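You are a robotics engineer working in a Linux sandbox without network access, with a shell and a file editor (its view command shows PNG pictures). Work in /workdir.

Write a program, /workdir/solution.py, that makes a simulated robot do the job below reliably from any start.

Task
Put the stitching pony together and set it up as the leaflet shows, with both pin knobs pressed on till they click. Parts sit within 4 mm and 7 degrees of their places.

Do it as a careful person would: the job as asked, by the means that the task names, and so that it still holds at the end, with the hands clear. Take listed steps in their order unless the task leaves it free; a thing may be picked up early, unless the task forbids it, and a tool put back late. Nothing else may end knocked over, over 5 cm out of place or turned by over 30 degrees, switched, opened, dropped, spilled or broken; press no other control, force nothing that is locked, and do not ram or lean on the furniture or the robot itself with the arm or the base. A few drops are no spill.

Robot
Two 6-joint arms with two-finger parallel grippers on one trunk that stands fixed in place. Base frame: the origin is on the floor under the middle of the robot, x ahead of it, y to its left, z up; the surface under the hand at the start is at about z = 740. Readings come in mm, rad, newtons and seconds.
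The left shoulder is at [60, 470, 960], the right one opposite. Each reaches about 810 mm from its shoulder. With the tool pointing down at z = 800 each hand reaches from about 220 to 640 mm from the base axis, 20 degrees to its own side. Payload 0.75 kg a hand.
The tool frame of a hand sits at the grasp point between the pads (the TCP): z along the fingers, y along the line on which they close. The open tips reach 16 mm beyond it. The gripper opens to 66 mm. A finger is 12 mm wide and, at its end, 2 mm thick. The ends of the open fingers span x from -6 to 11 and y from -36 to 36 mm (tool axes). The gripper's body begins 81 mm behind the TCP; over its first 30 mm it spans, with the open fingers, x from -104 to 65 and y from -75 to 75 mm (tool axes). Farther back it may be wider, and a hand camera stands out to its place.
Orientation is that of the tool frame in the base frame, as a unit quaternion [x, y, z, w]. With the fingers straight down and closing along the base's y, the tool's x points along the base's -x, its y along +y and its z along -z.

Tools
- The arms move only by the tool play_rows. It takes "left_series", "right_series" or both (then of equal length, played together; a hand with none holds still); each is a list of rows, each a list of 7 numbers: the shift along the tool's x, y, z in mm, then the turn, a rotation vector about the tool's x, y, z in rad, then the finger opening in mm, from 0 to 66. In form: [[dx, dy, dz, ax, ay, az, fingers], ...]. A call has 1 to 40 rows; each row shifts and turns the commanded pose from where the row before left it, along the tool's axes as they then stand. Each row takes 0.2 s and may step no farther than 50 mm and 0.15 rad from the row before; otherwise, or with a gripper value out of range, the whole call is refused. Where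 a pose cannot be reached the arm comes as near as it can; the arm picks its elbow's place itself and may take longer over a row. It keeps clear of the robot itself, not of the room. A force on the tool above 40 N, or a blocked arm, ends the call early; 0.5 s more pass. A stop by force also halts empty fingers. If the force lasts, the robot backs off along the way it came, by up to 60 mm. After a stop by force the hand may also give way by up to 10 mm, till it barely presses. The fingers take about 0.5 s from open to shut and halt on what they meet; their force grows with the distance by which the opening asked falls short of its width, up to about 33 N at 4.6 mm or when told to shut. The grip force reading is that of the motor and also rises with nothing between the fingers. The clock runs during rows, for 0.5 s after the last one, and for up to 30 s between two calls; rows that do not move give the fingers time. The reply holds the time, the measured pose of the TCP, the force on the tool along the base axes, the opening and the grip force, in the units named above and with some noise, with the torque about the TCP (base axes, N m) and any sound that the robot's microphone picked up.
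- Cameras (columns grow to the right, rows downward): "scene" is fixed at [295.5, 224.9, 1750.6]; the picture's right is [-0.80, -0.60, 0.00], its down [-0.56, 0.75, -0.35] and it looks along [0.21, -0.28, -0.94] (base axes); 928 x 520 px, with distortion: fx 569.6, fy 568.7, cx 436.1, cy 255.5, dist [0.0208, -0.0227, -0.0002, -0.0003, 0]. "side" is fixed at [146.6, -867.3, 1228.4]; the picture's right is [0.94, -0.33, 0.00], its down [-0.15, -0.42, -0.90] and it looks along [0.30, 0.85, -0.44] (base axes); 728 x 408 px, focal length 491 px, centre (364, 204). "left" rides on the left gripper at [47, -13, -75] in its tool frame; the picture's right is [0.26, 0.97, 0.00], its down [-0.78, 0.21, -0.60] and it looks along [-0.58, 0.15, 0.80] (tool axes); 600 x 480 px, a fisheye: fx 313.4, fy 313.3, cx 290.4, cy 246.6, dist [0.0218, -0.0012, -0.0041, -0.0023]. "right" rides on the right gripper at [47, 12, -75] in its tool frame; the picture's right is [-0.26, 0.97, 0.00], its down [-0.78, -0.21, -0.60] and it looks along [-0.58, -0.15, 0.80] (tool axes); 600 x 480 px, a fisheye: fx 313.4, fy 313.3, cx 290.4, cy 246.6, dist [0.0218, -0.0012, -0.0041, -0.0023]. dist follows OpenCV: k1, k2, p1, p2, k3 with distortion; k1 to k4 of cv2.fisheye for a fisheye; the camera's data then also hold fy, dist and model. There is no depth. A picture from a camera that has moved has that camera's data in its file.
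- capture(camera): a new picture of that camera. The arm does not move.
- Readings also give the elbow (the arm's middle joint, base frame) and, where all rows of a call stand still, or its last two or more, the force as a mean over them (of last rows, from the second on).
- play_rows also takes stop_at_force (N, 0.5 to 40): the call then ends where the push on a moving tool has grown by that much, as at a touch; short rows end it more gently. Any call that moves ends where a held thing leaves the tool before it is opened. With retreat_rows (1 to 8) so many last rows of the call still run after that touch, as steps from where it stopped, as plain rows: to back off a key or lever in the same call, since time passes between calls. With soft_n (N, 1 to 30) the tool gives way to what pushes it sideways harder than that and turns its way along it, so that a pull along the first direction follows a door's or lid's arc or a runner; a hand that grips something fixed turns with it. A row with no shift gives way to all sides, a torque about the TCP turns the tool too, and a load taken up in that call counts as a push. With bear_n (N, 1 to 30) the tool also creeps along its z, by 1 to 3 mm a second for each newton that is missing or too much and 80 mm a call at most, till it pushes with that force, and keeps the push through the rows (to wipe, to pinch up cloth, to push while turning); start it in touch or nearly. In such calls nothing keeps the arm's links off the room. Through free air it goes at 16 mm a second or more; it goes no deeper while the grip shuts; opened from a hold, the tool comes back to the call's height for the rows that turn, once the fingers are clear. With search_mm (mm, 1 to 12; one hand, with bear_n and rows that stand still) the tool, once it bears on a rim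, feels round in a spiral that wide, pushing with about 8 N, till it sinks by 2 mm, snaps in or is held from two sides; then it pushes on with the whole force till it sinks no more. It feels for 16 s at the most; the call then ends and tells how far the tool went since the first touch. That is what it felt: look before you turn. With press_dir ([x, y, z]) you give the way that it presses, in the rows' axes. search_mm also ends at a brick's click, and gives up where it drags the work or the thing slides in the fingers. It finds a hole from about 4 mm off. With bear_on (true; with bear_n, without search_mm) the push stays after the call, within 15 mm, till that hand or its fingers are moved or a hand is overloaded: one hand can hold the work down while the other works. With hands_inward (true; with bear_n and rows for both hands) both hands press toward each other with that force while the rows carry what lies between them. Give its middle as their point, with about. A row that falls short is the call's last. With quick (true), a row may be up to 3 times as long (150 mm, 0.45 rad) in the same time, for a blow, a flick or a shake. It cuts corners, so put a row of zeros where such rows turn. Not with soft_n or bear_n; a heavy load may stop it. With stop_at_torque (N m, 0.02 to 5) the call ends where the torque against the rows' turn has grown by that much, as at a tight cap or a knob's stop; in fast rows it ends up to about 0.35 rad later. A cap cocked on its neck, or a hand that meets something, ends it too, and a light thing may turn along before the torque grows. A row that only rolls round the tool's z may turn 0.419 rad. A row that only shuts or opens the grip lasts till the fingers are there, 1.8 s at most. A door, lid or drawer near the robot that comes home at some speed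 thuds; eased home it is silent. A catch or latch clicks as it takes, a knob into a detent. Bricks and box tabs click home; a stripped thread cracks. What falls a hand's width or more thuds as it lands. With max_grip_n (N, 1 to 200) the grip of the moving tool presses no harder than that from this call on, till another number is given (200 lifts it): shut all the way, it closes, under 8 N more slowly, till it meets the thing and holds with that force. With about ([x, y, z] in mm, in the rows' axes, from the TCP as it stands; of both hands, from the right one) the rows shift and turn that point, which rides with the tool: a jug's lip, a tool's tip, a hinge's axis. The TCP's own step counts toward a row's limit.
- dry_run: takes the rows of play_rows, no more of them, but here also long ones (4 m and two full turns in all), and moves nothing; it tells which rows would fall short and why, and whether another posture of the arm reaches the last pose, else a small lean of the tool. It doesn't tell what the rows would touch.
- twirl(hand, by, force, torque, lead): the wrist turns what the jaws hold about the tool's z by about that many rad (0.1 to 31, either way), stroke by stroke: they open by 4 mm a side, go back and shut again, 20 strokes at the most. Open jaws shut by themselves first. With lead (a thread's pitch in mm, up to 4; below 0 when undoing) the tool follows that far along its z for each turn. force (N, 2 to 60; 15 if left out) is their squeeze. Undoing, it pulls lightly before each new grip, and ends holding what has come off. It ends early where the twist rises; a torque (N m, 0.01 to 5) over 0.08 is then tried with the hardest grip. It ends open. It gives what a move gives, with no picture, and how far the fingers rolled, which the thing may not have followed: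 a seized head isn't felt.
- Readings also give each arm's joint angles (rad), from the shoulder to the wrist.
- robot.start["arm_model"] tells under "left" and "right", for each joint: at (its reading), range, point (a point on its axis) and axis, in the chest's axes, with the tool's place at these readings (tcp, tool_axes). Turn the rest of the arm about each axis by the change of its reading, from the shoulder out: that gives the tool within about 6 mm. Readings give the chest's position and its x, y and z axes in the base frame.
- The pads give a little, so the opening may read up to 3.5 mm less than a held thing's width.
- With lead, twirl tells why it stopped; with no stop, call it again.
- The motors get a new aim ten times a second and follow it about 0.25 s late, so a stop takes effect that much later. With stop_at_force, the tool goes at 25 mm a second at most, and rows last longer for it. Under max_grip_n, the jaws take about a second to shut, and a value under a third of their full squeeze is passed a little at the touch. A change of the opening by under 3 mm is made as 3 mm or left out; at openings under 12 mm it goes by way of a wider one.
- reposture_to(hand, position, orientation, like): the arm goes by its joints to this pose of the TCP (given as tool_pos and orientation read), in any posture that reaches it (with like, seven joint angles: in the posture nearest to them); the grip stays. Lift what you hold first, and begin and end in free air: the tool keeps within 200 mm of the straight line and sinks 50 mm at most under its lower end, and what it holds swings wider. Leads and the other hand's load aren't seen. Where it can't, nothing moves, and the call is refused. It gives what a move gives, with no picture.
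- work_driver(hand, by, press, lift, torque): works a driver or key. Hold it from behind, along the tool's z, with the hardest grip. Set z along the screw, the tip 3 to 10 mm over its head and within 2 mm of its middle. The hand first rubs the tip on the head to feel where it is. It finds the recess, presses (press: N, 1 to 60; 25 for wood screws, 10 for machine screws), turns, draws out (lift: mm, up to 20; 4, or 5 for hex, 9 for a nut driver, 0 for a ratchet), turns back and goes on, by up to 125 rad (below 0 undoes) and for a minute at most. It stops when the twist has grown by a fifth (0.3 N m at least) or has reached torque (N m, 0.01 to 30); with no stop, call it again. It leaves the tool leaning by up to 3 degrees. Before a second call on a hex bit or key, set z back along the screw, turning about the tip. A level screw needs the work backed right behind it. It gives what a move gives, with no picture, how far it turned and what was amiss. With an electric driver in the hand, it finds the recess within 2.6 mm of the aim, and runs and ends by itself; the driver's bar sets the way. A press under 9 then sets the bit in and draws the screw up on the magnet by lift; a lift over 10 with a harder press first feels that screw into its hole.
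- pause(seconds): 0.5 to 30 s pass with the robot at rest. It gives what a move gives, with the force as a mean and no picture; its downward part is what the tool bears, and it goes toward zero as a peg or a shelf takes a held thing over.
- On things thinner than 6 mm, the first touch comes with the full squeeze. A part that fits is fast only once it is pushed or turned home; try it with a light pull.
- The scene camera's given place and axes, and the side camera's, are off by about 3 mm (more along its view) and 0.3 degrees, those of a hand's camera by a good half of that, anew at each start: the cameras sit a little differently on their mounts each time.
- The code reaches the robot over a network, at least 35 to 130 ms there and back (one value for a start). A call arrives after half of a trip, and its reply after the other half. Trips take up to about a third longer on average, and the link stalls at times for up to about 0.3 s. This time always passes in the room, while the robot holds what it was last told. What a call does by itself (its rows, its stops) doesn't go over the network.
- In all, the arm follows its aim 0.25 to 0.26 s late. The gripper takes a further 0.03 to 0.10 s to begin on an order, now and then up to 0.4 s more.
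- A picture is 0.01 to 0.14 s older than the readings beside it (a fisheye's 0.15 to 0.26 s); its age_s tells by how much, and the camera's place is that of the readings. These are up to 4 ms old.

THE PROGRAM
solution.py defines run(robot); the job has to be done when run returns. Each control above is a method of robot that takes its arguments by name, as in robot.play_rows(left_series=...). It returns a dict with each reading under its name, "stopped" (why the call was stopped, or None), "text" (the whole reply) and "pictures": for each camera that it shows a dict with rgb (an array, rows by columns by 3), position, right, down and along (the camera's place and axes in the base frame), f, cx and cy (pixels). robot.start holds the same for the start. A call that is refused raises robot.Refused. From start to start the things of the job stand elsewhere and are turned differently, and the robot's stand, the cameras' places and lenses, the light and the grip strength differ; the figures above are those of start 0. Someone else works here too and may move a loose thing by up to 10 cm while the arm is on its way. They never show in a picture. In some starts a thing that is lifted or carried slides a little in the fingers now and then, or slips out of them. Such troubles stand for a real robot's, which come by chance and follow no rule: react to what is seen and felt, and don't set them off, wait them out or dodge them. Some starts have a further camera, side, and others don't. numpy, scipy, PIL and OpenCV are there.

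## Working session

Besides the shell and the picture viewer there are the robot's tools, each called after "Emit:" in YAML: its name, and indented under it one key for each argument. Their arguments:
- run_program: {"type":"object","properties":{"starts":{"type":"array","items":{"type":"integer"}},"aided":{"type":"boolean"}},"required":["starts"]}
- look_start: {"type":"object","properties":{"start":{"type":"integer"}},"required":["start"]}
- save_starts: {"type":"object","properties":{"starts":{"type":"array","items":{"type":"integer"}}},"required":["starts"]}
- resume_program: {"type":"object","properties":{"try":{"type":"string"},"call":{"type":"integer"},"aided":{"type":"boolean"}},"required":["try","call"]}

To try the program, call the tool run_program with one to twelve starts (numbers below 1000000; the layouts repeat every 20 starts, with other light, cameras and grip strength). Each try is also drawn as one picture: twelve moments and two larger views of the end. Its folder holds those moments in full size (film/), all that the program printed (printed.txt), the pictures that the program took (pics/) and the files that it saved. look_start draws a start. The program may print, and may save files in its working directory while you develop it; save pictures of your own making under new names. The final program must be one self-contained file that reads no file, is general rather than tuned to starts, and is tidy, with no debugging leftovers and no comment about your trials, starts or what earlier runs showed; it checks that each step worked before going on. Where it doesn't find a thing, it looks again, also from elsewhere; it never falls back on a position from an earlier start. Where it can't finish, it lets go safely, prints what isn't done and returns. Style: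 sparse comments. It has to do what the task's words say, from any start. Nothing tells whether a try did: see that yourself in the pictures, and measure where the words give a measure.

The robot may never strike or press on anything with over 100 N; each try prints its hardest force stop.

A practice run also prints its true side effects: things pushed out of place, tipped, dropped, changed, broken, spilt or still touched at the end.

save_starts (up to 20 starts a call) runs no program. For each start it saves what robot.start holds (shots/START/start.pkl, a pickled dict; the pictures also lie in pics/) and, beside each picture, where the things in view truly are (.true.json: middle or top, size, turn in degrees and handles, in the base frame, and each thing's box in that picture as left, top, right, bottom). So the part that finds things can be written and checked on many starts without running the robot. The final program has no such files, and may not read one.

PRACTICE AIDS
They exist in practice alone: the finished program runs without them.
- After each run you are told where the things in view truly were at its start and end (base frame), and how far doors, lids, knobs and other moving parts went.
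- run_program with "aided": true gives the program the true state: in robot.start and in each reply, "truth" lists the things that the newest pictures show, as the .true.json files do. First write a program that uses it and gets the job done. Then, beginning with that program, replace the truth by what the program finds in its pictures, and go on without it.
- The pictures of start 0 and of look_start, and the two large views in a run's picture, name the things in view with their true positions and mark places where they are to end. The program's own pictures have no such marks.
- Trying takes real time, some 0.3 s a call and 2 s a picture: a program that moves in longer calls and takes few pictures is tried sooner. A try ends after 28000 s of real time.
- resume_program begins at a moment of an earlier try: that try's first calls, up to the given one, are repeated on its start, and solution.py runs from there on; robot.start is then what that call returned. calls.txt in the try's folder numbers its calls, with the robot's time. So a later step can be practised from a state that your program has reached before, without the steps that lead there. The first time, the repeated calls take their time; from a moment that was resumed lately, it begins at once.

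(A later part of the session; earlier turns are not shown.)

```bash
cd /workdir; cat src/g_find.py
```

```text
# ---------------------------------------------------------------- finding things

FIELD_LO, FIELD_HI = np.array([215., -640.]), np.array([900., 680.])
CUBE_TURNS = Rotation.create_group('O').as_matrix()


def distinct(kind, Ts, count, gap, turn=np.inf):
    """The numbers of the first poses that differ from all before them."""
    middles, keep = Ts[:, :3, :3] @ kind.shape.middle + Ts[:, :3, 3], []
    for k in range(len(Ts)):
        near = [j for j in keep if norm(middles[j] - middles[k]) < gap]
        if all(turn < 4 and kind.apart(Ts[j], Ts[k])[1] > turn for j in near):
            keep.append(k)
            if len(keep) == count:
                break
    return keep


class Search:
    """Looks for one more thing of a kind in some shots: flat on the table or anyhow, and rather not among strangers."""

    def __init__(self, kind, shots, others, anyhow, upright, strangers):
        self.kind, self.shape, self.others = kind, kind.shape, others
        self.anyhow, self.upright, self.strangers = anyhow and not kind.fixture or kind.leans, upright, strangers
        self.evidence = [Evidence(shot, kind, others) for shot in shots]
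        self.corners = self.shape.hull[::1 + len(self.shape.hull) // 40]
        self.count = int(np.clip(self.shape.area / 90, 130, 700))

    def score(self, Ts, count, evidence=None):
        evidence = evidence or self.evidence
        sunk = TABLE - (Ts[:, 2, :3] @ self.corners.T).min(1) - Ts[:, 2, 3]
        return sum(e.score(Ts, count) for e in evidence) - np.maximum(sunk - 1, 0) * self.shape.area * len(evidence) / 100

    def showing(self, T, count):
        """The evidence of those shots that show most of a thing at T."""
        marks = np.array([e.worth(T) for e in self.evidence])
        return [self.evidence[k] for k in np.argsort(-marks)[:count] if marks[k] > 0]

    def guesses(self, flat, floor, near, reach, count=10):
        shape, size = self.shape, self.shape.radius
        step = np.clip(size / 8, 4, 14)
        rests = self.kind.rests[:1] if self.kind.fixture else self.kind.rests
        levels = np.unique([np.round(apply(T, shape.centre)[2] / 8) * 8 for T in rests]) if flat else [15, 35, 60, 90]
        lo, hi = (FIELD_LO, FIELD_HI) if near is None else (near[:2] - reach, near[:2] + reach)
        spots = grid(np.arange(lo[0], hi[0], step), np.arange(lo[1], hi[1], step), floor + np.array(levels))
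        votes = sum(e.votes(spots) for e in self.evidence)
        cell = np.unique((spots[:, :2] // max(size, 25)), axis=0, return_inverse=True)[1].ravel()
        weight = np.maximum(votes - .2, 0) ** 3
        weight /= np.bincount(cell, weight)[cell] ** .6 + 1e-9
        if not weight.any():
            return np.zeros((0, 4, 4))
        n = 1500 if flat else 2500
        spots = spots[RNG.choice(len(spots), n, p=weight / weight.sum())]
        if flat:
            Ts = poses(0, spin(2, RNG.uniform(0, 2 * np.pi, n))) @ np.array(rests)[RNG.integers(len(rests), size=n)]
        else:
            Ts = poses(0, Rotation.from_quat(RNG.normal(size=(n, 4))).as_matrix())
        anchor = (shape.face[RNG.integers(len(shape.face), size=n)] + shape.centre) / 2
        shift = spots - (Ts[:, :3, :3] @ anchor[:, :, None])[..., 0] - Ts[:, :3, 3]
        Ts[:, :3, 3] += np.c_[shift[:, :2], np.full(n, floor)] if flat else shift
        Ts = Ts[np.argsort(-self.score(Ts, self.count // 3))[:500]]
        return Ts[distinct(self.kind, Ts, count, max(size * .7, 20), np.inf if flat else 1.)]

    def improve(self, Ts, flat, scale=1., evidence=None):
        shift, turn = np.array([1, 1, not flat]) * self.shape.radius / 5, np.array([not flat, not flat, 1.5]) * .25
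        return climb(lambda Us: self.score(Us, self.count, evidence), Ts,
                     lambda Us, s: shake(Us, self.shape.middle, shift, turn, s * scale), 8, 12)

    def lookalikes(self, T):
        """T, and T turned in the ways that leave its outline much the same."""
        size = self.shape.hi - self.shape.lo
        Ts = np.array([T] + [T @ self.kind.about_middle(R) for R in CUBE_TURNS
                             if (np.abs(R) @ size)[size.argmax()] > .55 * size.max()])
        Ts = Ts[distinct(self.kind, Ts, 24, 1e3, .5)]
        return Ts[Ts[:, 2, 2] > .9] if self.kind.fixture else Ts

    def settle(self, T, views=4):
        """The best fit among the poses that look like T, flat on the table or not."""
        evidence, Ts = self.showing(T, views), self.lookalikes(T)
        if not evidence or not len(Ts):
            return None
        shots, middle = [e.shot for e in evidence], self.shape.middle
        flat = np.array([U for U in (resting(self.kind, U, 25, 25) for U in Ts) if U is not None])
        options = list(zip(*self.improve(flat, True, .4, evidence))) if len(flat) else []
        if self.anyhow or not len(flat):
            options += [(U, mark * .97) for U, mark in zip(*self.improve(Ts, False, .4, evidence))]
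        options.sort(key=lambda option: -option[1])
        best = None
        for U, mark in options[:8]:
            if mark < options[0][1] - .3 * abs(options[0][1]):
                break
            for _ in range(2):
                rest = resting(self.kind, U)
                U = U if rest is None else rest
                shift, turn = 2 + self.shape.radius / 30, 1 + 150 / self.shape.radius
                cov = spread_of(U, shift, turn, middle) if rest is None else spread_of(
                    U, (shift, shift, .4), (.3, .3, turn), middle)
                fit = Fit(self.shape, U, cov, shots, self.others)
                U = fit.T
                if rest is not None or resting(self.kind, U) is None:
                    break
            fit.mark = (fit.hits + .5 * fit.inner_hits - .4 * fit.points) * (.93 if rest is None else 1)
            fit.mark *= self.upright if U[2, 2] > .99 else 1
            if best is None or fit.mark > best.mark:
                best = fit
        best.merit = best.share * min(self.contrast(best.T, evidence), self.contrast(best.T, self.evidence) + .3, 1)
        best.merit *= min(best.points / 40, 1) * (1 if self.is_borne(best.T) else .6)
        best.merit -= .2 * ((norm((self.strangers - apply(best.T, middle))[:, :2]) < 10 + self.shape.radius).sum() > 5)
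        return best

    def contrast(self, T, evidence):
        inner, inner_area, outer, outer_area = sum(e.fill(T) for e in evidence)
        return inner / (inner_area + 1e-6) - outer / (outer_area + 1e-6)

    def is_borne(self, T):
        return heights(self.shape, T) < 6 or any(abs(gaps(self.shape, T[None], *body, 7)[0]) < 6 for body in self.others)

    def find(self, near, reach):
        """The best fit among the likeliest places, or None."""
        options, best = [], None
        for flat, floor in ((True, TABLE), (False, TABLE), (True, TABLE + 24))[:3 if self.anyhow else 1]:
            Ts = self.guesses(flat, floor, near, reach)
            if len(Ts):
                options += zip(*self.improve(Ts, flat))
        Ts = np.array([T for T, mark in sorted(options, key=lambda option: -option[1]) if mark > 0]).reshape(-1, 4, 4)
        for T in Ts[distinct(self.kind, Ts, 6, self.shape.radius * .5)]:
            fit = self.settle(T)
            if fit and .25 < fit.merit < .7:
                fit = max(fit, self.settle(fit.T) or fit, key=lambda f: f.merit)
            if fit and (best is None or fit.merit > best.merit):
                best = fit
            if best and best.merit > .7:
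                break
        return best


def find_leaflets(shots, others):
    """Poses of the leaflets that stand behind the work, from the pale border of their paper."""
    t = np.linspace(.04, .96, 14)[:, None]
    low, high, half = np.array([0, 0, 3.]), np.array([147, 0, 263.]), EY * 210
    slope = unit(high - low)
    border = np.vstack([low + half * (2 * t - 1), high + half * (2 * t - 1), low + (high - low) * t + half,
                        low + (high - low) * t - half])
    inward = np.repeat([slope, -slope, -EY, EY], len(t), 0)
    spots = np.float32([border + 4 * inward, border - 5 * inward])
    weight = np.repeat([2, .5, 1, 1], len(t))

    def score(Ts, evidence):
        marks = 0
        for e in evidence:
            X = np.float32(inv(e.shot.pose) @ Ts)
            inside, outside = e.at(spots[:, None] @ X[:, :3, :3].transpose(0, 2, 1) + X[:, None, :3, 3])
            marks = marks + (np.minimum(inside, .6) - outside) * (inside * outside != 0) @ weight
        return marks

    coarse, fine = ([Evidence(shot, LEAFLET, others, blur) for shot in shots] for blur in (2., .8))
    places = grid(np.arange(600, 940, 9), np.arange(-1000, 1000, 30), np.arange(-24, 25, 4) * DEG)
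    Ts = poses(places * [1, 1, 0] + EZ * TABLE, spin(2, places[:, 2]))
    Ts = Ts[np.argsort(-score(Ts, coarse[:3]))[:800]]
    Ts, marks = climb(lambda Us: score(Us, fine), Ts[distinct(LEAFLET, Ts, 40, 40)],
                      lambda Us, s: shake(Us, low, np.array([8, 30, 0]), EZ * .05, s))
    found = []
    for k in distinct(LEAFLET, Ts, 3, 400):
        fit = Fit(LEAFLET.shape, Ts[k], spread_of(Ts[k], (3, 3, 1), (.2, .5, 1)), shots, others)
        fit.mark = marks[k]
        found.append(fit)
    return found


def find_table_edge(shots):
    """The table's front edge, as x at y = 0 and its slope."""
    lines, y = grid(np.arange(150, 420, 2), np.arange(-6, 7) * .01, 0), np.arange(-450, 450, 15.)
    spots = np.stack(np.broadcast_arrays(lines[:, :1] + lines[:, 1:2] * y, y, TABLE), -1)
    marks = sum(np.nan_to_num(shot.bare(spots + a * EX) - shot.bare(spots - a * EX)) for shot in shots for a in (4, 12, 30))
    return lines[marks.sum(1).argmax(), :2]


class Scene(World):
    """The world with the things of the job in it, and the means to find them."""

    def __init__(self, shoulders):
        super().__init__(shoulders)
        self.base, self.rack, self.tray = (self.add(kind) for kind in (BASE, RACK, TRAY))
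        self.parts = [self.add(kind) for kind in (BAR, JAW, JAW, SPACER, COVER, COVER, BLUE_REEL, GOLD_REEL, NEEDLE_CASE,
                                                  WAX, WEDGE, WASHER, KNOB, KNOB, PIN, PIN)]
        self.clutter, self.unsafe = np.zeros((0, 3)), np.zeros((0, 3))

    def revisit(self, shots):
        """Goes through earlier shots, each with the arms as they then stood."""
        now = {hand: (limb.joints.q, limb.width) for hand, limb in self.limbs.items()}
        for shot in shots:
            self.recall(shot.readings)
            shot.refresh()
            yield shot
        self.recall(now)

    def seek(self, thing, shots, near=None, reach=np.inf, anyhow=False, enough=.42, places=()):
        """Searches for a thing, and keeps the best of what it finds, what it had and what shows at the places."""
        others = self.bodies([thing] + [other for other in self.things if other.parent is thing])
        upright, strangers = (1., self.clutter) if thing.upset else (1.25, self.clutter[:0])
        search = Search(thing.kind, shots, others, anyhow, upright, strangers)
        fits = [search.settle(T, 6) for T in [thing.pose] * thing.found + list(places)]
        if not any(fit and fit.merit >= .78 for fit in fits):
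            fits.append(search.find(near, reach))
        best = max((fit for fit in fits if fit), key=lambda fit: fit.merit, default=None)
        thing.merit, thing.found = best.merit if best else 0., False
        if thing.merit > enough:
            thing.put(best.T, None, 2., 60 / thing.shape.radius + 1)
            self.clutter = self.clutter[thing.shape.distance(apply(inv(thing.pose), self.clutter)) > 20]
        elif thing.merit > thing.lead[0]:
            thing.lead = thing.merit, apply(best.T, thing.shape.middle)
        return thing.found

    def calibrate(self, shots):
        """Finds the base and the holders, and from them how the arms and cameras truly stand."""
        fixed, fixtures = [shot for shot in shots if shot.name not in HANDS], (self.base, self.rack, self.tray)
        self.edge = find_table_edge(fixed)
        if not any(self.seek(self.base, some, enough=.3) for some in [fixed, fixed] + [[shot] for shot in shots]):
            return False
        for shot in self.revisit(shots):
            if shot.name in HANDS:
                self.fit_fingers(shot)
        for turn in range(5):
            self.base.put(self.base.T, None, 8, 2.5)
            for limb in self.limbs.values():
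                limb.forget()
            fits = [self.measure(shot, self.base) for shot in self.revisit(shots)]
            order = [shots[k] for k in np.argsort([-fit.hits * fit.share ** 6 if fit else 0 for fit in fits])]
            shares = {hand: [] for hand in self.cameras}
            for shot in self.revisit(order):
                fits = [self.track(shot, thing, enough=.68 if turn == 1 else .6) for thing in fixtures if thing.found]
                shares[shot.name] += [fits[0].share] if fits[0] else []
            if turn and all(np.median(shares[hand] or 0) > .78 - .03 * turn for hand in HANDS):
                self.correct(self.base, None, self.base.pose, np.diag([1e2, 1e2, 0, 0, 0, 1e6]))
                return True
            self.edge = find_table_edge(list(self.revisit(shots)))
            for thing in fixtures:
                self.seek(thing, shots, enough=.3 if thing is self.base else .42)
        return False

    def chart(self, shots):
        shots = list(self.revisit(shots))
        fixed = [shot for shot in shots if shot.name not in HANDS]
        if not any(thing.kind is LEAFLET for thing in self.things):
            for fit in find_leaflets(fixed + shots[len(fixed) + 2::3], self.bodies()):
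                if fit.share > .35 and fit.mark > 35:
                    self.add(LEAFLET).put(fit.T)
        coloured = [thing for thing in self.parts if thing.kind is not PIN and not thing.seat]
        for turn in range(3):
            for thing in coloured + [self.rack, self.tray] * (turn == 1):
                if not thing.found or turn == 1 and (thing.kind.leans or thing.merit < .7):
                    self.seek(thing, shots, anyhow=turn == 2, enough=.42 if turn else .55)
        for pin, hole in zip(self.parts[-2:], TRAY_PINS):
            if self.tray.found and not pin.found:
                pin.put(hole, self.tray, .7, 1.5)
        self.map_clutter(shots)

    def map_clutter(self, shots):
        """Marks the spots of the table on which some other thing lies, and those not known to be bare."""
        spots = grid(np.arange(FIELD_LO[0], FIELD_HI[0], 6), np.arange(FIELD_LO[1], FIELD_HI[1], 6), TABLE + 4)
        views, bare, flat = np.zeros((3, len(spots)))
        for shot in shots:
            hidden = np.zeros(shot.bins.shape, np.uint8)
            for shape, T in self.bodies() + shot.blockers:
                silhouette(shot, shot.pose, shape, T, hidden, 1)
            P = apply(inv(shot.pose), spots)
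            uv, chance = shot.lens.project(P), shot.bare(spots)
            seen = np.isfinite(chance)
            seen[seen] = cv2.dilate(hidden, np.ones((5, 5), np.uint8))[tuple(uv[seen, ::-1].astype(int).T)] == 0
            weight = seen * (300 / np.maximum(norm(P), 250))
            views, bare, flat = views + weight, bare + weight * np.nan_to_num(chance), flat + weight * shot.chance(GREEN, uv)
        self.unsafe = spots[bare < .3 * views]
        spots = spots[(bare + flat < .25 * views) & (views > .2) & (self.inset(spots) > 8)]
        self.clutter = spots[KDTree(spots).query_ball_point(spots, 13, return_length=True) > 5]
```

```bash
cd /workdir; cat src/k_look.py; cat src/z_main.py
```

```text
# ---------------------------------------------------------------- getting about and looking

TOUR = [((390, 130, 1070), (480, 0), -40), ((320, 120, 1050), (340, 40), 0), ((400, 340, 1060), (430, 300), -90),
        ((520, 230, 1070), (630, 110), 20), ((520, 430, 1040), (500, 170), -120), ((280, 340, 1020), (500, 150), -20)]


class Watcher(Rig):
    def __init__(self, robot):
        super().__init__(robot)
        self.steps = leaflet_steps(self.scene.base)
        self.seats = [seat for step in self.steps for seat in step]

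    def room(self, arm, extra=()):
        return Room(self.scene, [arm.held], self.other(arm).limb.solids() + list(extra))

    def go(self, arm, q):
        """Takes an arm to a posture by a clear way, straight and slowly where it is tight; False if there is none."""
        room, limb, load = self.room(arm), arm.limb, arm.held

        def clearance(Q, limit):
            gap = room.arm_gap(limb, Q, limb.width if load else arm.opening, limit)
            if load:
                gap = np.minimum(gap, room.gap(load.shape, limb.tool_at(Q) @ load.T, limit, [(PLATFORM, pose())]))
            return gap
        if slack(q) < -.04:
            return False
        out, back = (way_out(clearance, limb, end) for end in (arm.q, q))
        for margin in (24, 12, 5):
            corners = route(clearance, limb, out[-1], back[-1], margin)
            if corners:
                note('  way', arm.hand, len(out), margin, len(corners), len(back))
                if len(out) > 1:
                    arm.follow(out[1:])
                arm.travel(corners, (.7 if load else 1) * (.6 if margin < 20 else 1))
                if len(back) > 1:
                    arm.follow(back[-2::-1], 2)
                return True
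        return False

    def spread(self, arm, opening):
        """Sets the empty fingers to an opening, after drawing back as far as that needs."""
        if abs(opening - arm.opening) > 1:
            Q, room = np.array([arm.q] + retreats(arm.limb, arm.q)), self.room(arm)
            gap = np.min([room.arm_gap(arm.limb, Q, width, 9) for width in np.linspace(arm.opening, opening, 5)], 0)
            if gap[0] < 7 and not any(self.go(arm, q) for q in Q[gap >= 7]):
                raise Trouble('no room to move the %s fingers' % arm.hand)
            arm.opening = opening

    def reach(self, arm, T):
        if not self.go(arm, arm.posture(T)):
            if not self.other(arm).pushing:
                self.park(self.other(arm))
            if not self.go(arm, arm.posture(T)):
                raise Trouble('no clear way for the %s arm' % arm.hand)

    def park(self, *arms):
        for arm in arms or list(self.arms.values()) * 2:
            if np.abs(arm.q - PARK[arm.hand]).max() > .1 and self.go(arm, PARK[arm.hand]):
                arm.synchronise()

    def tour(self, raised=0.):
        """Pictures of the whole table, from the fixed cameras and from both hands."""
        self.park()
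        shots = [self.shoot(name) for name in self.fixed_cameras]
        for arm in (arm for arm in self.arms.values() if not arm.held):
            side = np.array([1, 1 if arm.hand == 'left' else -1, 1])
            self.spread(arm, OPEN)
            for eye, target, heading in TOUR:
                Ts = arm.limb.gazes(np.r_[target, TABLE] * side, eye * side + EZ * raised, np.arange(36) * np.pi / 18)[0]
                Q = arm.limb.posture(Ts)
                q = Q[np.argmax(-Ts[:, :3, 0] @ (rz(heading * DEG)[:, 0] * side) - 10 * (slack(Q) < 0))]
                if self.room(arm).arm_gap(arm.limb, q[None], OPEN, 25)[0] > 20 and self.go(arm, q):
                    shots.append(self.shoot(arm.hand))
            self.park(arm)
        return shots

    def survey(self):
        self.synchronise()
        for arm in sorted(self.arms.values(), key=lambda arm: -arm.tool[2, 3]):
            arm.travel([arm.posture(shifted(arm.tool, EZ * max(0, 1010 - arm.tool[2, 3]))), PARK[arm.hand]])
        for raised in (0, 30, 60):
            shots = self.tour(raised)
            if self.scene.calibrate(shots):
                self.scene.chart(shots)
                return True
        return False

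    def look(self, name, things, shot=None, sure=()):
        """Takes a picture and follows the things in it; gives those that were seen."""
        shot, seen = shot or self.shoot(name), []
        for thing in dict.fromkeys(things):
            note(before := thing.pose)
            fit = self.scene.track(shot, thing, thing.mishaps()[:1 if thing in sure else None])
            note('    look', name, thing.kind.name, fit and (fit.good, np.trace(np.atleast_2d(fit.extra)[:3, :3]) ** .5, fit.share, int(fit.points), fit.surprise), between(before, thing.pose) * np.repeat([1, 1 / DEG], 3))
            seen += [thing] if fit and fit.good else []
            if thing is self.scene.base and fit and fit.share < np.interp(fit.points, (40, 120), (.22, .4), left=0):
                thing.lose()
                raise Trouble('the base has moved')
        note(shot)
        return seen

    def watch(self, cameras, things):
        """Follows things with several cameras; what one has seen, the next only refines."""
        seen = []
        for name in cameras:
            seen += self.look(name, things, sure=seen)
        return seen

    def peer(self, arm, watched, things=(), keep_off=(), **wishes):
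        """Brings an empty hand to where its camera sees the watched points; False if it can't."""
        if arm.held:
            return False
        self.spread(arm, OPEN)
        blockers = self.scene.bodies(things) + self.other(arm).limb.solids()
        places = vantages(self.room(arm, keep_off), arm.limb, watched, blockers, **wishes)
        return any(self.go(arm, q) for q in itertools.islice(places, 4))

    def nearest(self, spot):
        return sorted(self.arms.values(), key=lambda arm: norm(arm.limb.origin - spot))

    def examine(self, thing, arm=None, near=None, views=1):
        """Has a hand look at a thing from nearby, from other sides if need be; None if that shows nothing sure."""
        arm, sight, seen, marks = arm or self.nearest(thing.middle)[0], None, 0, []
        self.park(self.other(arm))
        for _ in range(views + 1):
            if seen < views and self.peer(arm, apply(thing.pose, thing.shape.face[:16]), [thing], across=sight, near=near):
                shot = self.shoot(arm.hand)
                seen += thing in self.look(arm.hand, [self.scene.base, thing.parent or thing, thing], shot)
                self.scene.try_reversed(shot, thing)
                marks.append(self.scene.presence(shot, thing))
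                sight = unit(thing.middle - shot.pose[:3, 3])
        return True if seen else False if np.isfinite(marks).any() and np.nanmax(marks) < .4 else None

    def confirm(self, thing, arm=None, **wishes):
        """Examines a thing, and gives it up for lost if it isn't seen; one that sat right only if it is clearly gone."""
        there = self.examine(thing, arm, **wishes)
        if there is False or not (there or thing.searches or thing.seat and thing.seat.settled is not None):
            thing.lose()
        return thing.found

    def glance(self):
        """Checks in the fixed pictures that things are still where they were."""
        shots = [self.shoot(name) for name in self.fixed_cameras]
        for thing in [self.scene.base, self.scene.rack, self.scene.tray] + self.scene.parts:
            marks = [self.scene.presence(shot, thing) for shot in shots if thing.found]
            if np.isfinite(marks).any() and np.nanmax(marks) < .3 and not thing.doubted:
                note('MISSING', thing.kind.name, marks)
                thing.doubted = True
                if thing.kind.fixture:
                    thing.lose()
                    return self.find_again(thing)
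                self.confirm(thing)

    def find_again(self, thing):
        """Searches for a thing in its seats, round where it last was or seemed to show, and then all over the table."""
        scene, heading = self.scene, thing.pose[:3, 0] * thing.upset
        last = thing.middle if thing.upset and thing.searches % 2 == 0 else thing.lead[1]
        places = [seat.place() for seat in self.seats if seat.kind is thing.kind and not seat.thing and thing.upset]
        self.park()
        shots = [self.shoot(name) for name in self.fixed_cameras]
        hint = scene.seek(thing, shots, last, 140, True, .3, places) or scene.seek(thing, shots, anyhow=True, enough=.45)
        spot, thing.found, sight = thing.middle if hint else np.r_[last[:2], TABLE + 20], False, None
        note('HINT', thing.kind.name, hint, thing.merit, spot)
        for arm in self.nearest(spot)[:1] * 2 + self.nearest(spot)[1:]:
            self.park(self.other(arm))
            unknown = [(UNKNOWN, pose(np.r_[spot[:2], TABLE]))]
            if self.peer(arm, spot + grid((-25, 25), (-25, 25), 0), keep_off=unknown, across=sight, far=1.3):
                shots.append(self.shoot(arm.hand))
                self.look(arm.hand, [scene.base] * scene.base.found, shots[-1])
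                sight = unit(spot - shots[-1].pose[:3, 3])
        thing.found = hint
        if not scene.seek(thing, shots, spot, 140, True, .5, places):
            note('TOUR', thing.kind.name, thing.merit)
            shots += self.tour(20)
            any(scene.seek(thing, shots, *how) for how in (
                (None, np.inf, False, .62), (last, 140, True, .42), (None, np.inf, True, .55), (last, 220, True, .33),
                (None, np.inf, True, .4)))
        if thing.found and thing.kind.fixture and thing.pose[:3, 0] @ heading < -.5:
            thing.put(thing.pose @ thing.kind.about_middle(rz(np.pi)), None, 3, 2)
        note('FOUND', thing.kind.name, thing.found, thing.merit, thing.middle, thing.pose[2, :3])
        thing.searches += 1
# ---------------------------------------------------------------- the job

class Job(Worker):
    def __init__(self, robot):
        super().__init__(robot)
        self.surveyed, self.inspected, self.current, self.vetted = False, False, self.seats[0], {}

    def loose(self):
        return [thing for thing in self.scene.parts if thing.found and not thing.seat]

    def load(self):
        return [seat.thing for seat in self.seats if seat.thing]

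    def lying_on(self, thing):
        lifts = poses(np.outer([0, 6, 14, 28], EZ), np.tile(np.eye(3), (4, 1, 1))) @ thing.pose
        clear = {other: gaps(thing.shape, lifts, other.shape, other.pose, 1) for other in self.loose() if other is not thing}
        return [other for other, gap in clear.items() if gap.min() < min(gap[0], 0) - 2]

    def start_station(self, thing, room, grasps=None):
        way, within = EZ * 30, None
        for seat in self.seats:
            left, aside, tilt = seat.gauge(thing.pose)
            if seat.kind is thing.kind and not seat.thing and -5 < left < seat.travel and aside < 6 and tilt < 15 * DEG:
                way, within = seat.outward * (seat.travel + 10 - left), seat
        station = Station(self.scene, thing.kind, thing.pose, room, way, seat=within, grasps=grasps)
        for G in thing.shunned:
            D = inv(G) @ thing.kind.alike[:, None] @ station.grasps.T
            turned = 3 - np.trace(D[..., :3, :3], axis1=2, axis2=3)
            station.cost += 4 * np.exp(-(norm(D[..., :3, 3]) / 15) ** 2 - 4 * turned)
        return station

    def seat_stations(self, kind, room):
        return [seat_station(self.scene, seat, room, short, seat.charge + (short and 3 + short / 15))
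                for seat in self.seats if seat.kind is kind and not seat.thing for short in (0, *seat.shorts)]

    def before(self, kind, siblings=False):
        """The empty seats that are filled before the turn of a kind."""
        turn = next(k for k, step in enumerate(self.steps) if any(seat.kind is kind for seat in step))
        turn += siblings and len(self.steps[turn]) > 1
        return [seat for step in self.steps[:turn] for seat in step if not seat.thing]

    def future(self, thing, siblings=False, cleared=True):
        """The room as it will be when a thing's turn comes."""
        earlier = self.before(thing.kind)
        gone = [other for other in self.loose() if cleared and any(seat.kind is other.kind for seat in earlier)]
        drift = [(seat.kind.shape, shifted(seat.place(), d)) for seat in earlier if siblings
                 and seat.kind in (JAW, COVER, BAR) for d in grid((-12, 12), (-15, 15), 0)]
        return Room(self.scene, [thing] + gone, drift, self.before(thing.kind, siblings))

    def awkwardness(self, wants, T):
        """How hard each seat or loose part is to get at with the base at T; the draw bar has to be taken as it lies."""
        def price(seat, short):
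            filled = [other for other in self.before(seat.kind, True) if other is not seat]
            station = seat_station(self.scene, seat, Room(self.scene, self.loose(), filled=filled), short)
            if seat.kind is BAR:
                station.cost += 9 * (heights(PALM, pose(EZ * TABLE) @ BAR.alike[:, None] @ station.grasps.T).max(0) < 6)
            return station.price() + short / 8
        base, marks = self.scene.base, np.full(len(wants), 20.)
        stands, base.T = base.T, T
        for k, want in enumerate(wants):
            for short in (0, *want.shorts) if want in self.seats else ():
                if marks[k] > 3 + short / 8:
                    marks[k] = min(marks[k], price(want, short))
            for frail in (False, True) if want in self.scene.parts else ():
                station = self.start_station(want, Room(self.scene, [want]), all_grasps(want.kind, frail))
                marks[k] = min(marks[k], station.price())
        base.T = stands
        return marks

    def drags(self, room, radii):
        """Ways to drag the base by its mortises or, from afar, by a wall of the plinth, as (end pose, move)."""
        base, ways = self.scene.base, spin(2, np.arange(8) * np.pi / 4)[:, :, 0]
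        steps = np.unique(np.multiply.outer(radii, ways).reshape(-1, 3), axis=0)
        start = Station(self.scene, BASE_BY_MORTISES, base.T, room, EZ * 5, 4.)
        if not start.best():
            start = Station(self.scene, BASE_BY_WALL, base.T, room, EZ * 5, 4.)
        for step, turn in itertools.product(steps, (0, -8, 8, -16, 16)) if start.best() else ():
            T = shifted(base.T, step) @ pose(R=rz(turn * DEG))
            if keeps_clear(base, room, np.array([blend(base.T, T, t) for t in (.3, .6, 1.1)])).all():
                end = Station(self.scene, start.kind, T, room, EZ * 5, 4.)
                for hops in filter(None, [chain(start, [end], most=1)]):
                    yield T, functools.partial(self.fetch, base, hops[0])

    def base_pushes(self, room):
        """Ways to push the base with the fingertips, clear of what stands on it, as (end pose, move)."""
        base, built = self.scene.base, Room(self.scene, [self.scene.base])
        ways = [(arm, *way) for arm in self.arms.values() for way in zip(*nudges(base, room, arm.limb))]
        ways = [way for way in sorted(ways, key=lambda way: way[3])
                if built.arm_gap(way[0].limb, way[0].posture(way[1])[None], NUDGE_OPENING, 12)[0] > min(1 + len(self.load()), 10)]
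        for k in distinct(BASE, np.array([way[4] for way in ways]).reshape(-1, 4, 4), 40, 15, 4 * DEG):
            arm, tool, shift, _, end = ways[k]
            yield end, functools.partial(self.nudge, arm, base, tool, shift, end)

    def bring_base(self, *hemmed):
        """Moves the base, no farther than need be, if it hems a part in or its seats are hard to reach; False if it stays."""
        base, load = self.scene.base, self.load()
        if base.nudged > 6 or load and not hemmed:
            return False
        room, wants = Room(self.scene, [base] + load), [seat for seat in self.seats if not seat.thing] + list(hemmed)
        marks, chosen = self.awkwardness(wants, base.T), None
        note('  BASE', marks)
        hard = list(itertools.compress(wants, marks > 4))
        for ways in [self.drags(room, radii) for radii in ((0, 20, 40), (70, 100)) if not load] + [self.base_pushes(room)]:
            ways = list(ways) if marks.max() > 8 else []
            ways.sort(key=lambda way: self.awkwardness(hard, way[0]).sum() + np.dot(BASE.apart(way[0], base.T), (.01, 1)))
            for T, move in ways[:6]:
                there = self.awkwardness(wants, T)
                if there.sum() < marks.sum() - 3 and (not hemmed or there[-1] < marks[-1] - 1):
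                    marks, chosen = there, move
                    note('DRAG', T[:3, 3] - base.T[:3, 3], between(base.T, T)[5] / DEG, marks)
        if chosen:
            base.nudged += 1
            chosen()
        return bool(chosen)

    def plan(self, thing, direct=True):
        """Hops that take a thing to a seat; if not direct, the first ends where it can wait for its turn."""
        start = self.start_station(thing, Room(self.scene, [thing]))
        goals = self.seat_stations(thing.kind, self.future(thing))
        if self.lying_on(thing) or not start.best():
            return None
        hops, relays = direct and chain(start, goals, most=1, ceiling=9), []
        for _ in range(3):
            if not hops or hops[0].cost > 25:
                room = self.future(thing, not direct, False)
                relays += relay_stations(start, room) + rack_stations(self.scene, thing.kind, room)
                hops = chain(start, goals, relays, direct=direct)
        return hops

    def rank(self, seats):
        """Charges each of the seats for how much harder, once filled, it makes the others to get at."""
        def price(seat, *filled):
            return min(seat_station(self.scene, seat, Room(self.scene, self.loose(), filled=filled)).price(), 20)
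        harms = [sum(price(other, seat) - price(other) for other in seats if other is not seat and not other.kind.turned)
                 for seat in seats]
        for seat, harm in zip(seats, harms):
            seat.charge = 3 * (harm - min(harms))

    def fill(self, seats):
        """Makes one move toward filling one of the seats."""
        self.rank(seats)
        things = [thing for thing in self.scene.parts if not thing.seat and any(seat.kind is thing.kind for seat in seats)]
        plans = [(self.plan(thing), thing) for thing in things if thing.found]
        hops, thing = min(plans, key=lambda plan: plan[0][0].cost if plan[0] else np.inf, default=(None, None))
        if hops:
            note('PLAN', thing.kind.name, [hop.hand for hop in hops], hops[0].cost, 'grasp', hops[0].grasp[:3, 3], hops[0].grasp[:3, 2], hops[0].width, hops[-1].end.short)
            return self.fetch(thing, hops[0])
        for thing in things:
            if not thing.found and thing.searches < 4:
                return self.find_again(thing)
        found = [thing for thing in things if thing.found]
        if not any(self.free(thing) for thing in found) and not any(self.shuffle(thing) for thing in found):
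            for thing in found:
                thing.lose()
            raise Trouble('no way to place the %s' % things[0].kind.name)

    def prepare(self):
        """Makes one move toward getting within reach what would be out of it later; False if none is needed."""
        for thing in [self.scene.base] + self.loose():
            if thing not in self.vetted or has_moved(thing, self.vetted[thing], 10, 15):
                if self.bring_base() if thing is self.scene.base else self.bring_part(thing):
                    return True
                self.vetted[thing] = thing.T
        return False

    def bring_part(self, thing):
        """Makes one move toward getting a part out of where the pony will hem it in; False if it stays."""
        later = self.start_station(thing, self.future(thing, True)).price()
        if later < 6:
            return False
        now = self.start_station(thing, Room(self.scene, [thing])).price()
        note('  VET', thing.kind.name, thing.middle, now, later)
        return (np.isinf(later) or now < later - 2) and self.stage(thing)

    def stage(self, thing, depth=2):
        """Makes one move toward putting a thing where it can wait for its turn; False if there is none."""
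        hops = self.plan(thing, direct=False)
        if not hops:
            return depth > 0 and self.free(thing, depth - 1)
        note('STAGE', thing.kind.name, [hop.hand for hop in hops], hops[0].cost, hops[0].end.T[:3, 3])
        self.fetch(thing, hops[0])
        return True

    def free(self, thing, depth=1):
        """Makes one move toward a thing becoming fit to be picked up; False if there is none."""
        if self.lying_on(thing):
            return any(self.stage(other, depth) for other in self.lying_on(thing))
        if self.start_station(thing, Room(self.scene, [thing])).price() < 4 or thing.nudged > 7:
            return False
        near = [other for other in self.loose() if other is not thing and norm(other.middle - thing.middle) < 260]

        def start(frail, *gone):
            return self.start_station(thing, Room(self.scene, [thing, *gone]), all_grasps(thing.kind, frail))
        for frail, bearable in ((False, 9), (True, 16)):
            station = start(frail)
            note('  FRAIL', thing.kind.name, frail, station.price())
            if frail and station.price() < bearable:
                return self.shuffle(thing, station.grasps)
            if start(frail, *near).price() < min(bearable, station.price() - 1):
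                near.sort(key=lambda other: (start(frail, other).price(), norm(other.middle - thing.middle)))
                if any(self.stage(other, 0) for other in near[:2]):
                    return True
        return self.draw_near(thing) or start(True, self.scene.base, *self.load()).price() < 16 and self.bring_base(thing)

    def shuffle(self, thing, grasps=None):
        """Picks a thing up only to set it down elsewhere, a round one upright if it can; False if it can't."""
        start = self.start_station(thing, Room(self.scene, [thing]), grasps)
        if thing.nudged > 7 or self.lying_on(thing) or not start.best():
            return False
        thing.nudged += 1
        hops = thing.kind.turned and chain(start, relay_stations(start, start.room), most=1)
        note('  SHUFFLE', thing.kind.name, hops and hops[0].cost)
        self.fetch(thing, hops[0] if hops else Hop(start, None, *start.best(), 0.))
        return True

    def pushes(self, thing, room, grasps, so_far):
        """Series of pushes, one longer than that so far, as (mark, effort, first push, end pose)."""
        _, spent, first, T = so_far
        stands, thing.T = thing.T, T
        ways = [(arm, *way) for arm in self.arms.values() for way in zip(*nudges(thing, room, arm.limb))]
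        thing.T = stands
        for arm, tool, shift, cost, end in ways:
            effort = spent + 1 + cost / 3 + norm(shift) / 80 + RNG.uniform(0, .5)
            strayed = shifted(end, 6 * unit(tool[:3, 2] * [1, 1, 0]))
            remote = min(overreach(limb.origin, strayed @ grasps).min(initial=200) for limb in self.scene.limbs.values())
            yield max(remote, -40) / 6 + effort, effort, first or (arm, thing, tool, shift, end), strayed

    def draw_near(self, thing):
        """Makes the first of a few pushes that bring a thing to where it is easier to pick up; False if it can't."""
        if not self.confirm(thing):
            return True
        thing.attach(None)
        room, grasps = Room(self.scene, [thing]), (thing.kind.alike[:, None] @ all_grasps(thing.kind).T).reshape(-1, 4, 4)
        grasps = RNG.permutation(grasps[(thing.pose @ grasps)[:, 2, 2] < -.6])[:200]
        leads, rated = [(0., 0., None, thing.T)] * 3, []
        for _ in range(4):
            series = sorted((way for lead in leads for way in self.pushes(thing, room, grasps, lead)), key=lambda way: way[0])
            ends = np.array([way[3] for way in series]).reshape(-1, 4, 4)
            rated += [(series[k][0] + min(Station(self.scene, thing.kind, ends[k], room).price(), 16) / 2, series[k][2])
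                      for k in distinct(thing.kind, ends, 20, 8, 6 * DEG)]
            leads = [series[k] for k in distinct(thing.kind, ends, 8, 25, 15 * DEG)]
            if not rated or min(mark for mark, _ in rated) < -1:
                break
        if rated:
            mark, push = min(rated, key=lambda option: option[0])
            note('NUDGE', thing.kind.name, push[0].hand, thing.middle, push[3], push[2][:3, 2], push[2][2, 3], mark, _, apply(push[4], thing.shape.middle), thing.kind.apart(push[4], thing.pose)[1] / DEG)
            self.nudge(*push)
        return bool(rated)

    def is_home(self, seat):
        left, aside, tilt = seat.gauge(seat.thing.pose)
        shift, turn = (2.5, 4.5) if seat.mends < 2 else (3.8, 6.5)
        return seat.locked or seat.clicked and np.hypot(left, aside) < shift and tilt < turn * DEG

    def mend(self, seat):
        """Makes one move toward a part sitting right; one that did so before is first looked for where it sat."""
        thing = seat.thing
        seat.mends += 1
        if seat.mends > 12:
            raise Trouble('the %s does not sit right' % thing.kind.name)
        if seat.settled is not None:
            thing.put(seat.settled, thing.parent, 1, 1)
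        there, seat.settled = self.confirm(thing, views=2), None
        if there and not self.is_home(seat):
            left, aside, tilt = seat.gauge(thing.pose)
            note('MEND', thing.kind.name, left, aside, tilt / DEG)
            held_fast = any(other.host is seat and other.thing for other in self.seats)
            within = aside < 4.5 + left / 20 and tilt < 14 * DEG and left < seat.travel
            if seat.kind is KNOB and within and left < 1 and seat.mends > 2:
                seat.clicked = True
            elif seat.kind is WEDGE and within and seat.mends % 3 == 0:
                self.shove(self.seats[self.seats.index(seat) - 1])
            elif seat.kind is WASHER and seat.key.thing:
                self.shove(seat.key)
            elif held_fast or within and (seat.mends % 4 or seat.kind is WEDGE):
                self.shove(seat)
                self.confirm(thing)
            else:
                thing.unseat()

    def advance(self):
        """Makes one more move of the job; False when nothing is left."""
        if not self.surveyed:
            self.surveyed = self.survey()
            return self.surveyed
        if not self.scene.base.found:
            self.find_again(self.scene.base)
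            return self.scene.base.searches < 4 or self.scene.base.found
        for arm in self.arms.values():
            if arm.held:
                self.deliver(arm)
                return True
        self.glance()
        for thing in self.scene.things:
            if not thing.found and not thing.searches:
                self.find_again(thing)
        for step in self.steps:
            for seat in step:
                if seat.thing and not self.is_home(seat):
                    self.current, self.inspected = seat, False
                    self.mend(seat)
                    return True
                seat.settled = seat.thing and seat.thing.T
            seats = [seat for seat in step if not seat.thing]
            if seats:
                self.current, self.inspected = seats[0], False
                if not self.prepare():
                    self.fill(seats)
                return True
        if not self.inspected:
            self.inspect()
            self.inspected = True
            return True
        return False

    def inspect(self):
        """Looks the finished pony over from several sides."""
        base, seen = self.scene.base, set()
        for x, z in ((-128, 60), (-40, 80), (0, 160), (110, 50)):
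            spot = apply(base.pose, (x, 0, z))
            arm = self.nearest(spot)[0]
            self.park(self.other(arm))
            if self.peer(arm, spot + grid((-15, 15), (-15, 15), 25), self.scene.parts):
                seen.update(self.look(arm.hand, [base] + [seat.thing for seat in self.seats]))
        for thing in self.scene.parts:
            note('FINAL', thing.kind.name, thing in seen, np.array(thing.seat.gauge(thing.pose)) * [1, 1, 1 / DEG])
            if thing not in seen:
                self.examine(thing)

    def work(self):
        shaken = False
        for _ in range(240):
            try:
                if shaken:
                    shaken = False
                    self.recover()
                if not self.advance():
                    break
            except Exception as trouble:
                note('TROUBLE', trouble)
                shaken = True
                self.current.troubles += 1
                if self.current.troubles > 7:
                    print('Giving up:', trouble)
                    break
        self.finish()

    def finish(self):
        try:
            self.recover()
            for arm in self.arms.values():
                if arm.held:
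                    arm.goal = None
                    self.deliver(arm)
            self.park()
        except Exception as trouble:
            print('Could not clear away:', trouble)
        undone = [seat.kind.name for seat in self.seats if not (seat.thing and self.is_home(seat))]
        print('Not done: ' + ', '.join(undone) if undone else 'The stitching pony is set up.')


def run(robot):
    cv2.setNumThreads(1)
    Job(robot).work()
```

```bash
cd /workdir; sed -n 1,120p src/f_world.py; cat dev/exp_unseen.py; cat dev/ed.py; cat dev/e94.py | head -40
```

```text
# ---------------------------------------------------------------- the estimate of the whole scene

class Frame:
    """A pose relative to a parent frame; its error is six entries of the world's covariance."""

    def __init__(self, world, T, parent=None, shift=0., turn=0.):
        self.world, self.T, self.parent = world, T, parent
        self.slot = slice(6 * len(world.frames), 6 * len(world.frames) + 6)
        world.frames.append(self)
        world.cov = np.pad(world.cov, (0, 6))
        self.forget(spread_of(pose(), shift, turn))

    @property
    def pose(self):
        return self.T if self.parent is None else self.parent.pose @ self.T

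    def own_jacobian(self):
        return np.eye(6)

    def step(self, d):
        self.T = stepped(self.T, d)

    def jacobian(self, relative_to=None):
        J = np.zeros((6, len(self.world.cov))) if self.parent is None else adjoint(inv(self.T)) @ self.parent.jacobian()
        J[:, self.slot] = self.own_jacobian()
        if relative_to is not None:
            J -= adjoint(inv(self.pose) @ relative_to.pose) @ relative_to.jacobian()
        return J

    def doubt(self, relative_to=None):
        J = self.jacobian(relative_to)
        return J @ self.world.cov @ J.T + 1e-10 * np.eye(6)

    def forget(self, cov):
        self.world.cov[self.slot], self.world.cov[:, self.slot] = 0, 0
        self.world.cov[self.slot, self.slot] = cov

    def loosen(self, cov):
        self.world.cov[self.slot, self.slot] += cov

    def attach(self, parent, S=np.eye(4)):
        """Changes its parent, and moves its own axes by S, without moving it."""
        A = np.eye(len(self.world.cov))
        A[self.slot] = adjoint(inv(S)) @ self.jacobian(parent)
        self.T, self.parent = (self.pose if parent is None else inv(parent.pose) @ self.pose) @ S, parent
        self.world.cov = A @ self.world.cov @ A.T


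class Joints(Frame):
    """The tool as the joints give it; its error lies in the joints' zeros."""

    def __init__(self, world, shoulder):
        self.q, self.zeros = np.zeros(6), np.zeros(6)
        super().__init__(world, pose(), shoulder)

    def own_jacobian(self):
        return tool_jacobian(self.q + self.zeros)

    def step(self, d):
        self.zeros = self.zeros + d
        self.T = links(self.q + self.zeros)[2]


class Limb:
    """Where one arm and its camera truly are."""

    def __init__(self, world, hand, shoulder):
        self.hand, self.width, self.origin = hand, OPEN, shoulder
        self.shoulder = Frame(world, pose(shoulder))
        self.joints = Joints(world, self.shoulder)
        self.tool = Frame(world, pose(), self.joints)
        self.camera = Frame(world, camera_mount(hand), self.tool, (1.2, 1.2, 2.4), .14)
        self.forget()

    def forget(self):
        self.shoulder.T = pose(self.origin)
        self.shoulder.forget(spread_of(pose(), (4, 4, 1.5), (.4, .4, .05)))
        self.joints.forget(np.diag((np.array([1, .8, .8, 2.5, 2, 2.5]) * DEG) ** 2))

    def read(self, q, width):
        moved = np.abs(q - self.joints.q).max()
        self.joints.q, self.width = q, width
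        self.joints.step(np.zeros(6))
        if moved > .12:
            self.tool.T = pose()
            self.tool.forget(spread_of(pose(), .3, .08))
            self.joints.loosen(np.eye(6) * (.004 * DEG) ** 2)
        else:
            self.tool.loosen(spread_of(pose(), .03 + 1.5 * moved, .01 + .4 * moved))

    def posture(self, T):
        """The joint readings at which the tool truly stands at T."""
        return posture(inv(self.shoulder.T) @ T) - self.joints.zeros

    def tool_at(self, q):
        return self.shoulder.T @ links(q + self.joints.zeros)[2]

    def gazes(self, target, eyes, rolls):
        """Tool poses, by eye and roll, that show the target in the clear upper middle of the hand's picture."""
        mount = self.camera.T
        gaze = turn_onto(mount[:3, :3] @ unit([0, -.3, 1]), EZ)
        way = unit(target - np.atleast_2d(eyes))
        facing = spin(2, np.arctan2(way[:, 1], way[:, 0])) @ spin(1, np.arccos(way[:, 2]))
        R = facing[:, None] @ spin(2, rolls) @ gaze
        return poses(np.atleast_2d(eyes)[:, None] - R @ mount[:3, 3], R)

    def solids(self, own_camera=False, q=None):
        tool = self.tool.pose if q is None else self.tool_at(q)
        fingers = [(FINGER_SHADOWS[side], tool @ pose((0, side * self.width / 2, 0))) for side in (1, -1)]
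        upper, fore, _ = links((self.joints.q if q is None else q) + self.joints.zeros)
        rest = [(PALM, tool), (FORE_LINK, self.shoulder.T @ fore), (UPPER_LINK, self.shoulder.T @ upper)]
        return fingers if own_camera else fingers + rest


class Thing(Frame):
    def __init__(self, world, kind):
        super().__init__(world, pose())
        self.kind, self.shape, self.found, self.seat = kind, kind.shape, False, None
        self.merit, self.upset, self.doubted, self.searches, self.shunned = 0., False, False, 0, []
        self.nudged, self.lead = 0, (.1, np.array([480, 0, TABLE]))


import os as _o
_START = int(_o.getcwd().split('start')[-1])
_survey = Watcher.survey
def _survey2(self):
    ok = _survey(self)
    note('PLAN SURVEY', [(t.kind.name, t.merit) for t in self.scene.things if not t.found or 0 < t.merit < .65])
    if ok and _START >= 2000:
        rng = np.random.default_rng(_START)
        for k in rng.choice(np.arange(1, 19), 2, replace=False):
            t = self.scene.things[k]
            note('PLAN FORGET', t.kind.name, t.middle, t.pose[:3, 0])
            for u in [t] + [o for o in self.scene.things if o.parent is t]:
                u.T, u.parent, u.found, u.lead = pose(), None, False, (.1, np.array([480, 0, TABLE]))
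    return ok
Watcher.survey = _survey2
def sub(f,a,b,n=1):
    f='/workdir/src/'+f if not f.startswith('/') else f
    s=open(f).read(); assert s.count(a)>=1,(f,a); assert n==0 or s.count(a)==1,('many',f,a); open(f,'w').write(s.replace(a,b))
def cut(f,a,b,new):
    f='/workdir/src/'+f
    s=open(f).read(); i=s.index(a); j=s.index(b,i+1) if b else len(s); open(f,'w').write(s[:i]+new+s[j:])
from ed import *
sub('e_fit.py', """    # Weights against and for, over: bare table, backdrop, print, a body of another colour, one of the same colour.
    SAY = np.float32([[1, .3, .5, .25, .3], [1, .05, .3, 1, 0]])
""", """    # Weights against and for, over: bare table, backdrop, print, another thing, the robot, a body of the same colour.
    SAY = np.float32([[1, .3, .5, .25, 0, .3], [1, .05, .3, 1, 1, 0]])
""")
sub('e_fit.py', """        bodies = [(shape, T, 2 if shape is LEAFLET.shape and STEEL not in alike else 3 + int(np.isin(shape.mats, alike).any()))
                  for shape, T in others + shot.blockers]
""", """        bodies = [(shape, T, 2 if shape is LEAFLET.shape and STEEL not in alike else 5 if np.isin(shape.mats, alike).any() else k)
                  for k, group in ((3, others), (4, shot.blockers)) for shape, T in group]
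""")
sub('c_robot.py', '''    """How far the hand is from where the robot holds it off its own trunk."""''',
 '''    """How far the hand is from where the robot holds it off its own trunk, and from getting behind the shoulders."""''')
sub('c_robot.py', """    return np.minimum(ledge.min(-1), post)
""", """    return np.minimum(np.minimum(ledge, P[..., 0] - HAND_BALLS[:, 3]).min(-1), post)
""")
sub('f_world.py', """        self.nudged = 0

    @property
    def middle""", """        self.nudged, self.lead = 0, (.1, np.array([480, 0, TABLE]))

    @property
    def middle""")
sub('f_world.py', """            self.found, self.upset, self.searches, self.shunned = False, True, 0, []
""", """            self.found, self.upset, self.searches, self.shunned, self.lead = False, True, 0, [], (.1, self.middle)
""")
sub('g_find.py', """            self.clutter = self.clutter[thing.shape.distance(apply(inv(thing.pose), self.clutter)) > 20]
        return""", """            self.clutter = self.clutter[thing.shape.distance(apply(inv(thing.pose), self.clutter)) > 20]
        elif thing.merit > thing.lead[0]:
            thing.lead = thing.merit, apply(best.T, thing.shape.middle)
        return""")
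sub('k_look.py', '''        """Searches for a thing in its seats and round where it last was, and then all over the table."""
        scene, last, heading = self.scene, thing.middle, thing.pose[:3, 0]
''', '''        """Searches for a thing in its seats, round where it last was or seemed to show, and then all over the table."""
        scene, heading = self.scene, thing.pose[:3, 0] * thing.upset
        last = thing.middle if thing.upset and thing.searches % 2 == 0 else thing.lead[1]
''')
sub('l_handle.py', """                if k:
                    arm.glide(Ts[k], still=1)
""", """                if k:
```

```bash
cd /workdir; grep -n -E "TROUBLE|SEATED|MEND|MISSING|FOUND|HINT|PLAN|STAGE|PRINT|CRASH|TOUR|FORGET" runs/062_start2008/log.txt runs/062_start2023/log.txt | head -60; cat dev/build.py
```

```text
runs/062_start2008/log.txt:33:34/14 PLAN SURVEY ()
runs/062_start2008/log.txt:34:34/14 PLAN FORGET beeswax [533.4 -326.3 751.7] [-1.0 -0.1 -0.0]
runs/062_start2008/log.txt:35:34/14 PLAN FORGET reel pin [305.8 133.6 785.7] [0.1 -1.0 -0.0]
runs/062_start2008/log.txt:37:38/18 HINT beeswax True 0.83 [533.3 -326.0 751.7]
runs/062_start2008/log.txt:49:46/21 FOUND beeswax True 0.82 [533.2 -326.5 751.7] [-0.0 0.0 1.0]
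runs/062_start2008/log.txt:52:50/23 HINT reel pin False 0.21 [480.0 0.0 760.0]
runs/062_start2008/log.txt:64:58/26 TOUR reel pin 0.08
runs/062_start2008/log.txt:95:90/40 FOUND reel pin True 0.41 [826.2 477.1 746.2] [0.5 0.9 -0.0]
runs/062_start2008/log.txt:98:90/40 STAGE needle case (right right) 10.12 [366.2 -205.1 740.0]
runs/062_start2008/log.txt:136:124/49 PRINT Not done: spacer, jaw, jaw, cover, cover, draw bar, washer, wedge, reel pin, reel pin, blue reel, gold reel, knob, knob, needle case, beeswax
runs/062_start2023/log.txt:33:34/14 PLAN SURVEY ()
runs/062_start2023/log.txt:34:34/14 PLAN FORGET pin tray [316.4 98.0 752.1] [0.1 -1.0 -0.0]
runs/062_start2023/log.txt:35:34/14 PLAN FORGET blue reel [578.1 -218.1 764.5] [-1.0 -0.2 0.0]
runs/062_start2023/log.txt:37:38/18 HINT pin tray True 0.87 [316.4 97.9 752.0]
runs/062_start2023/log.txt:49:46/21 FOUND pin tray True 0.81 [316.5 97.8 752.0] [-0.0 -0.0 1.0]
runs/062_start2023/log.txt:52:50/23 HINT blue reel True 0.83 [578.1 -217.4 764.5]
runs/062_start2023/log.txt:64:58/26 FOUND blue reel True 0.80 [577.9 -217.8 764.5] [-0.0 0.0 1.0]
runs/062_start2023/log.txt:67:62/28 HINT reel pin True 0.33 [616.3 51.9 822.9]
runs/062_start2023/log.txt:79:70/31 TOUR reel pin 0.21
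runs/062_start2023/log.txt:110:102/45 FOUND reel pin True 0.36 [311.9 169.6 786.8] [0.1 0.1 -1.0]
runs/062_start2023/log.txt:111:104/47 HINT reel pin False 0.28 [480.0 0.0 760.0]
runs/062_start2023/log.txt:123:112/50 TOUR reel pin 0.12
runs/062_start2023/log.txt:154:144/64 FOUND reel pin False 0.21 [0.0 0.0 38.6] [0.0 0.0 1.0]
runs/062_start2023/log.txt:156:144/64 PLAN spacer (right) 4.04 grasp [3.9 -0.0 49.6] [-0.4 0.0 -0.9] 43.80 0
runs/062_start2023/log.txt:196:180/73 PRINT Not done: spacer, jaw, jaw, cover, cover, draw bar, washer, wedge, reel pin, reel pin, blue reel, gold reel, knob, knob, needle case, beeswax
"""build.py [final] [key=value ...]"""
import glob,sys,json,re
def source(): return '\n\n'.join(open(f).read().rstrip('\n')+'\n' for f in sorted(glob.glob('/workdir/src/[a-z]_*.py')))
if __name__=='__main__':
    s=source()
    if 'final' in sys.argv: s=re.sub(r'(?m)^ *note\(.*\n','',s)
    else:
        s='import os; os.environ["OMP_NUM_THREADS"]=os.environ["OPENBLAS_NUM_THREADS"]="1"\n'+s+''.join(open('/workdir/dev/'+a[4:]).read() for a in sys.argv if a.startswith('exp='))+open('/workdir/dev/wrap.py').read()
        json.dump({k:(int(v) if v.isdigit() else v) for k,v in (a.split('=') for a in sys.argv[1:])},open('/workdir/dev/cfg.json','w'))
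    compile(s,'solution.py','exec'); open('/workdir/solution.py','w').write(s)
```

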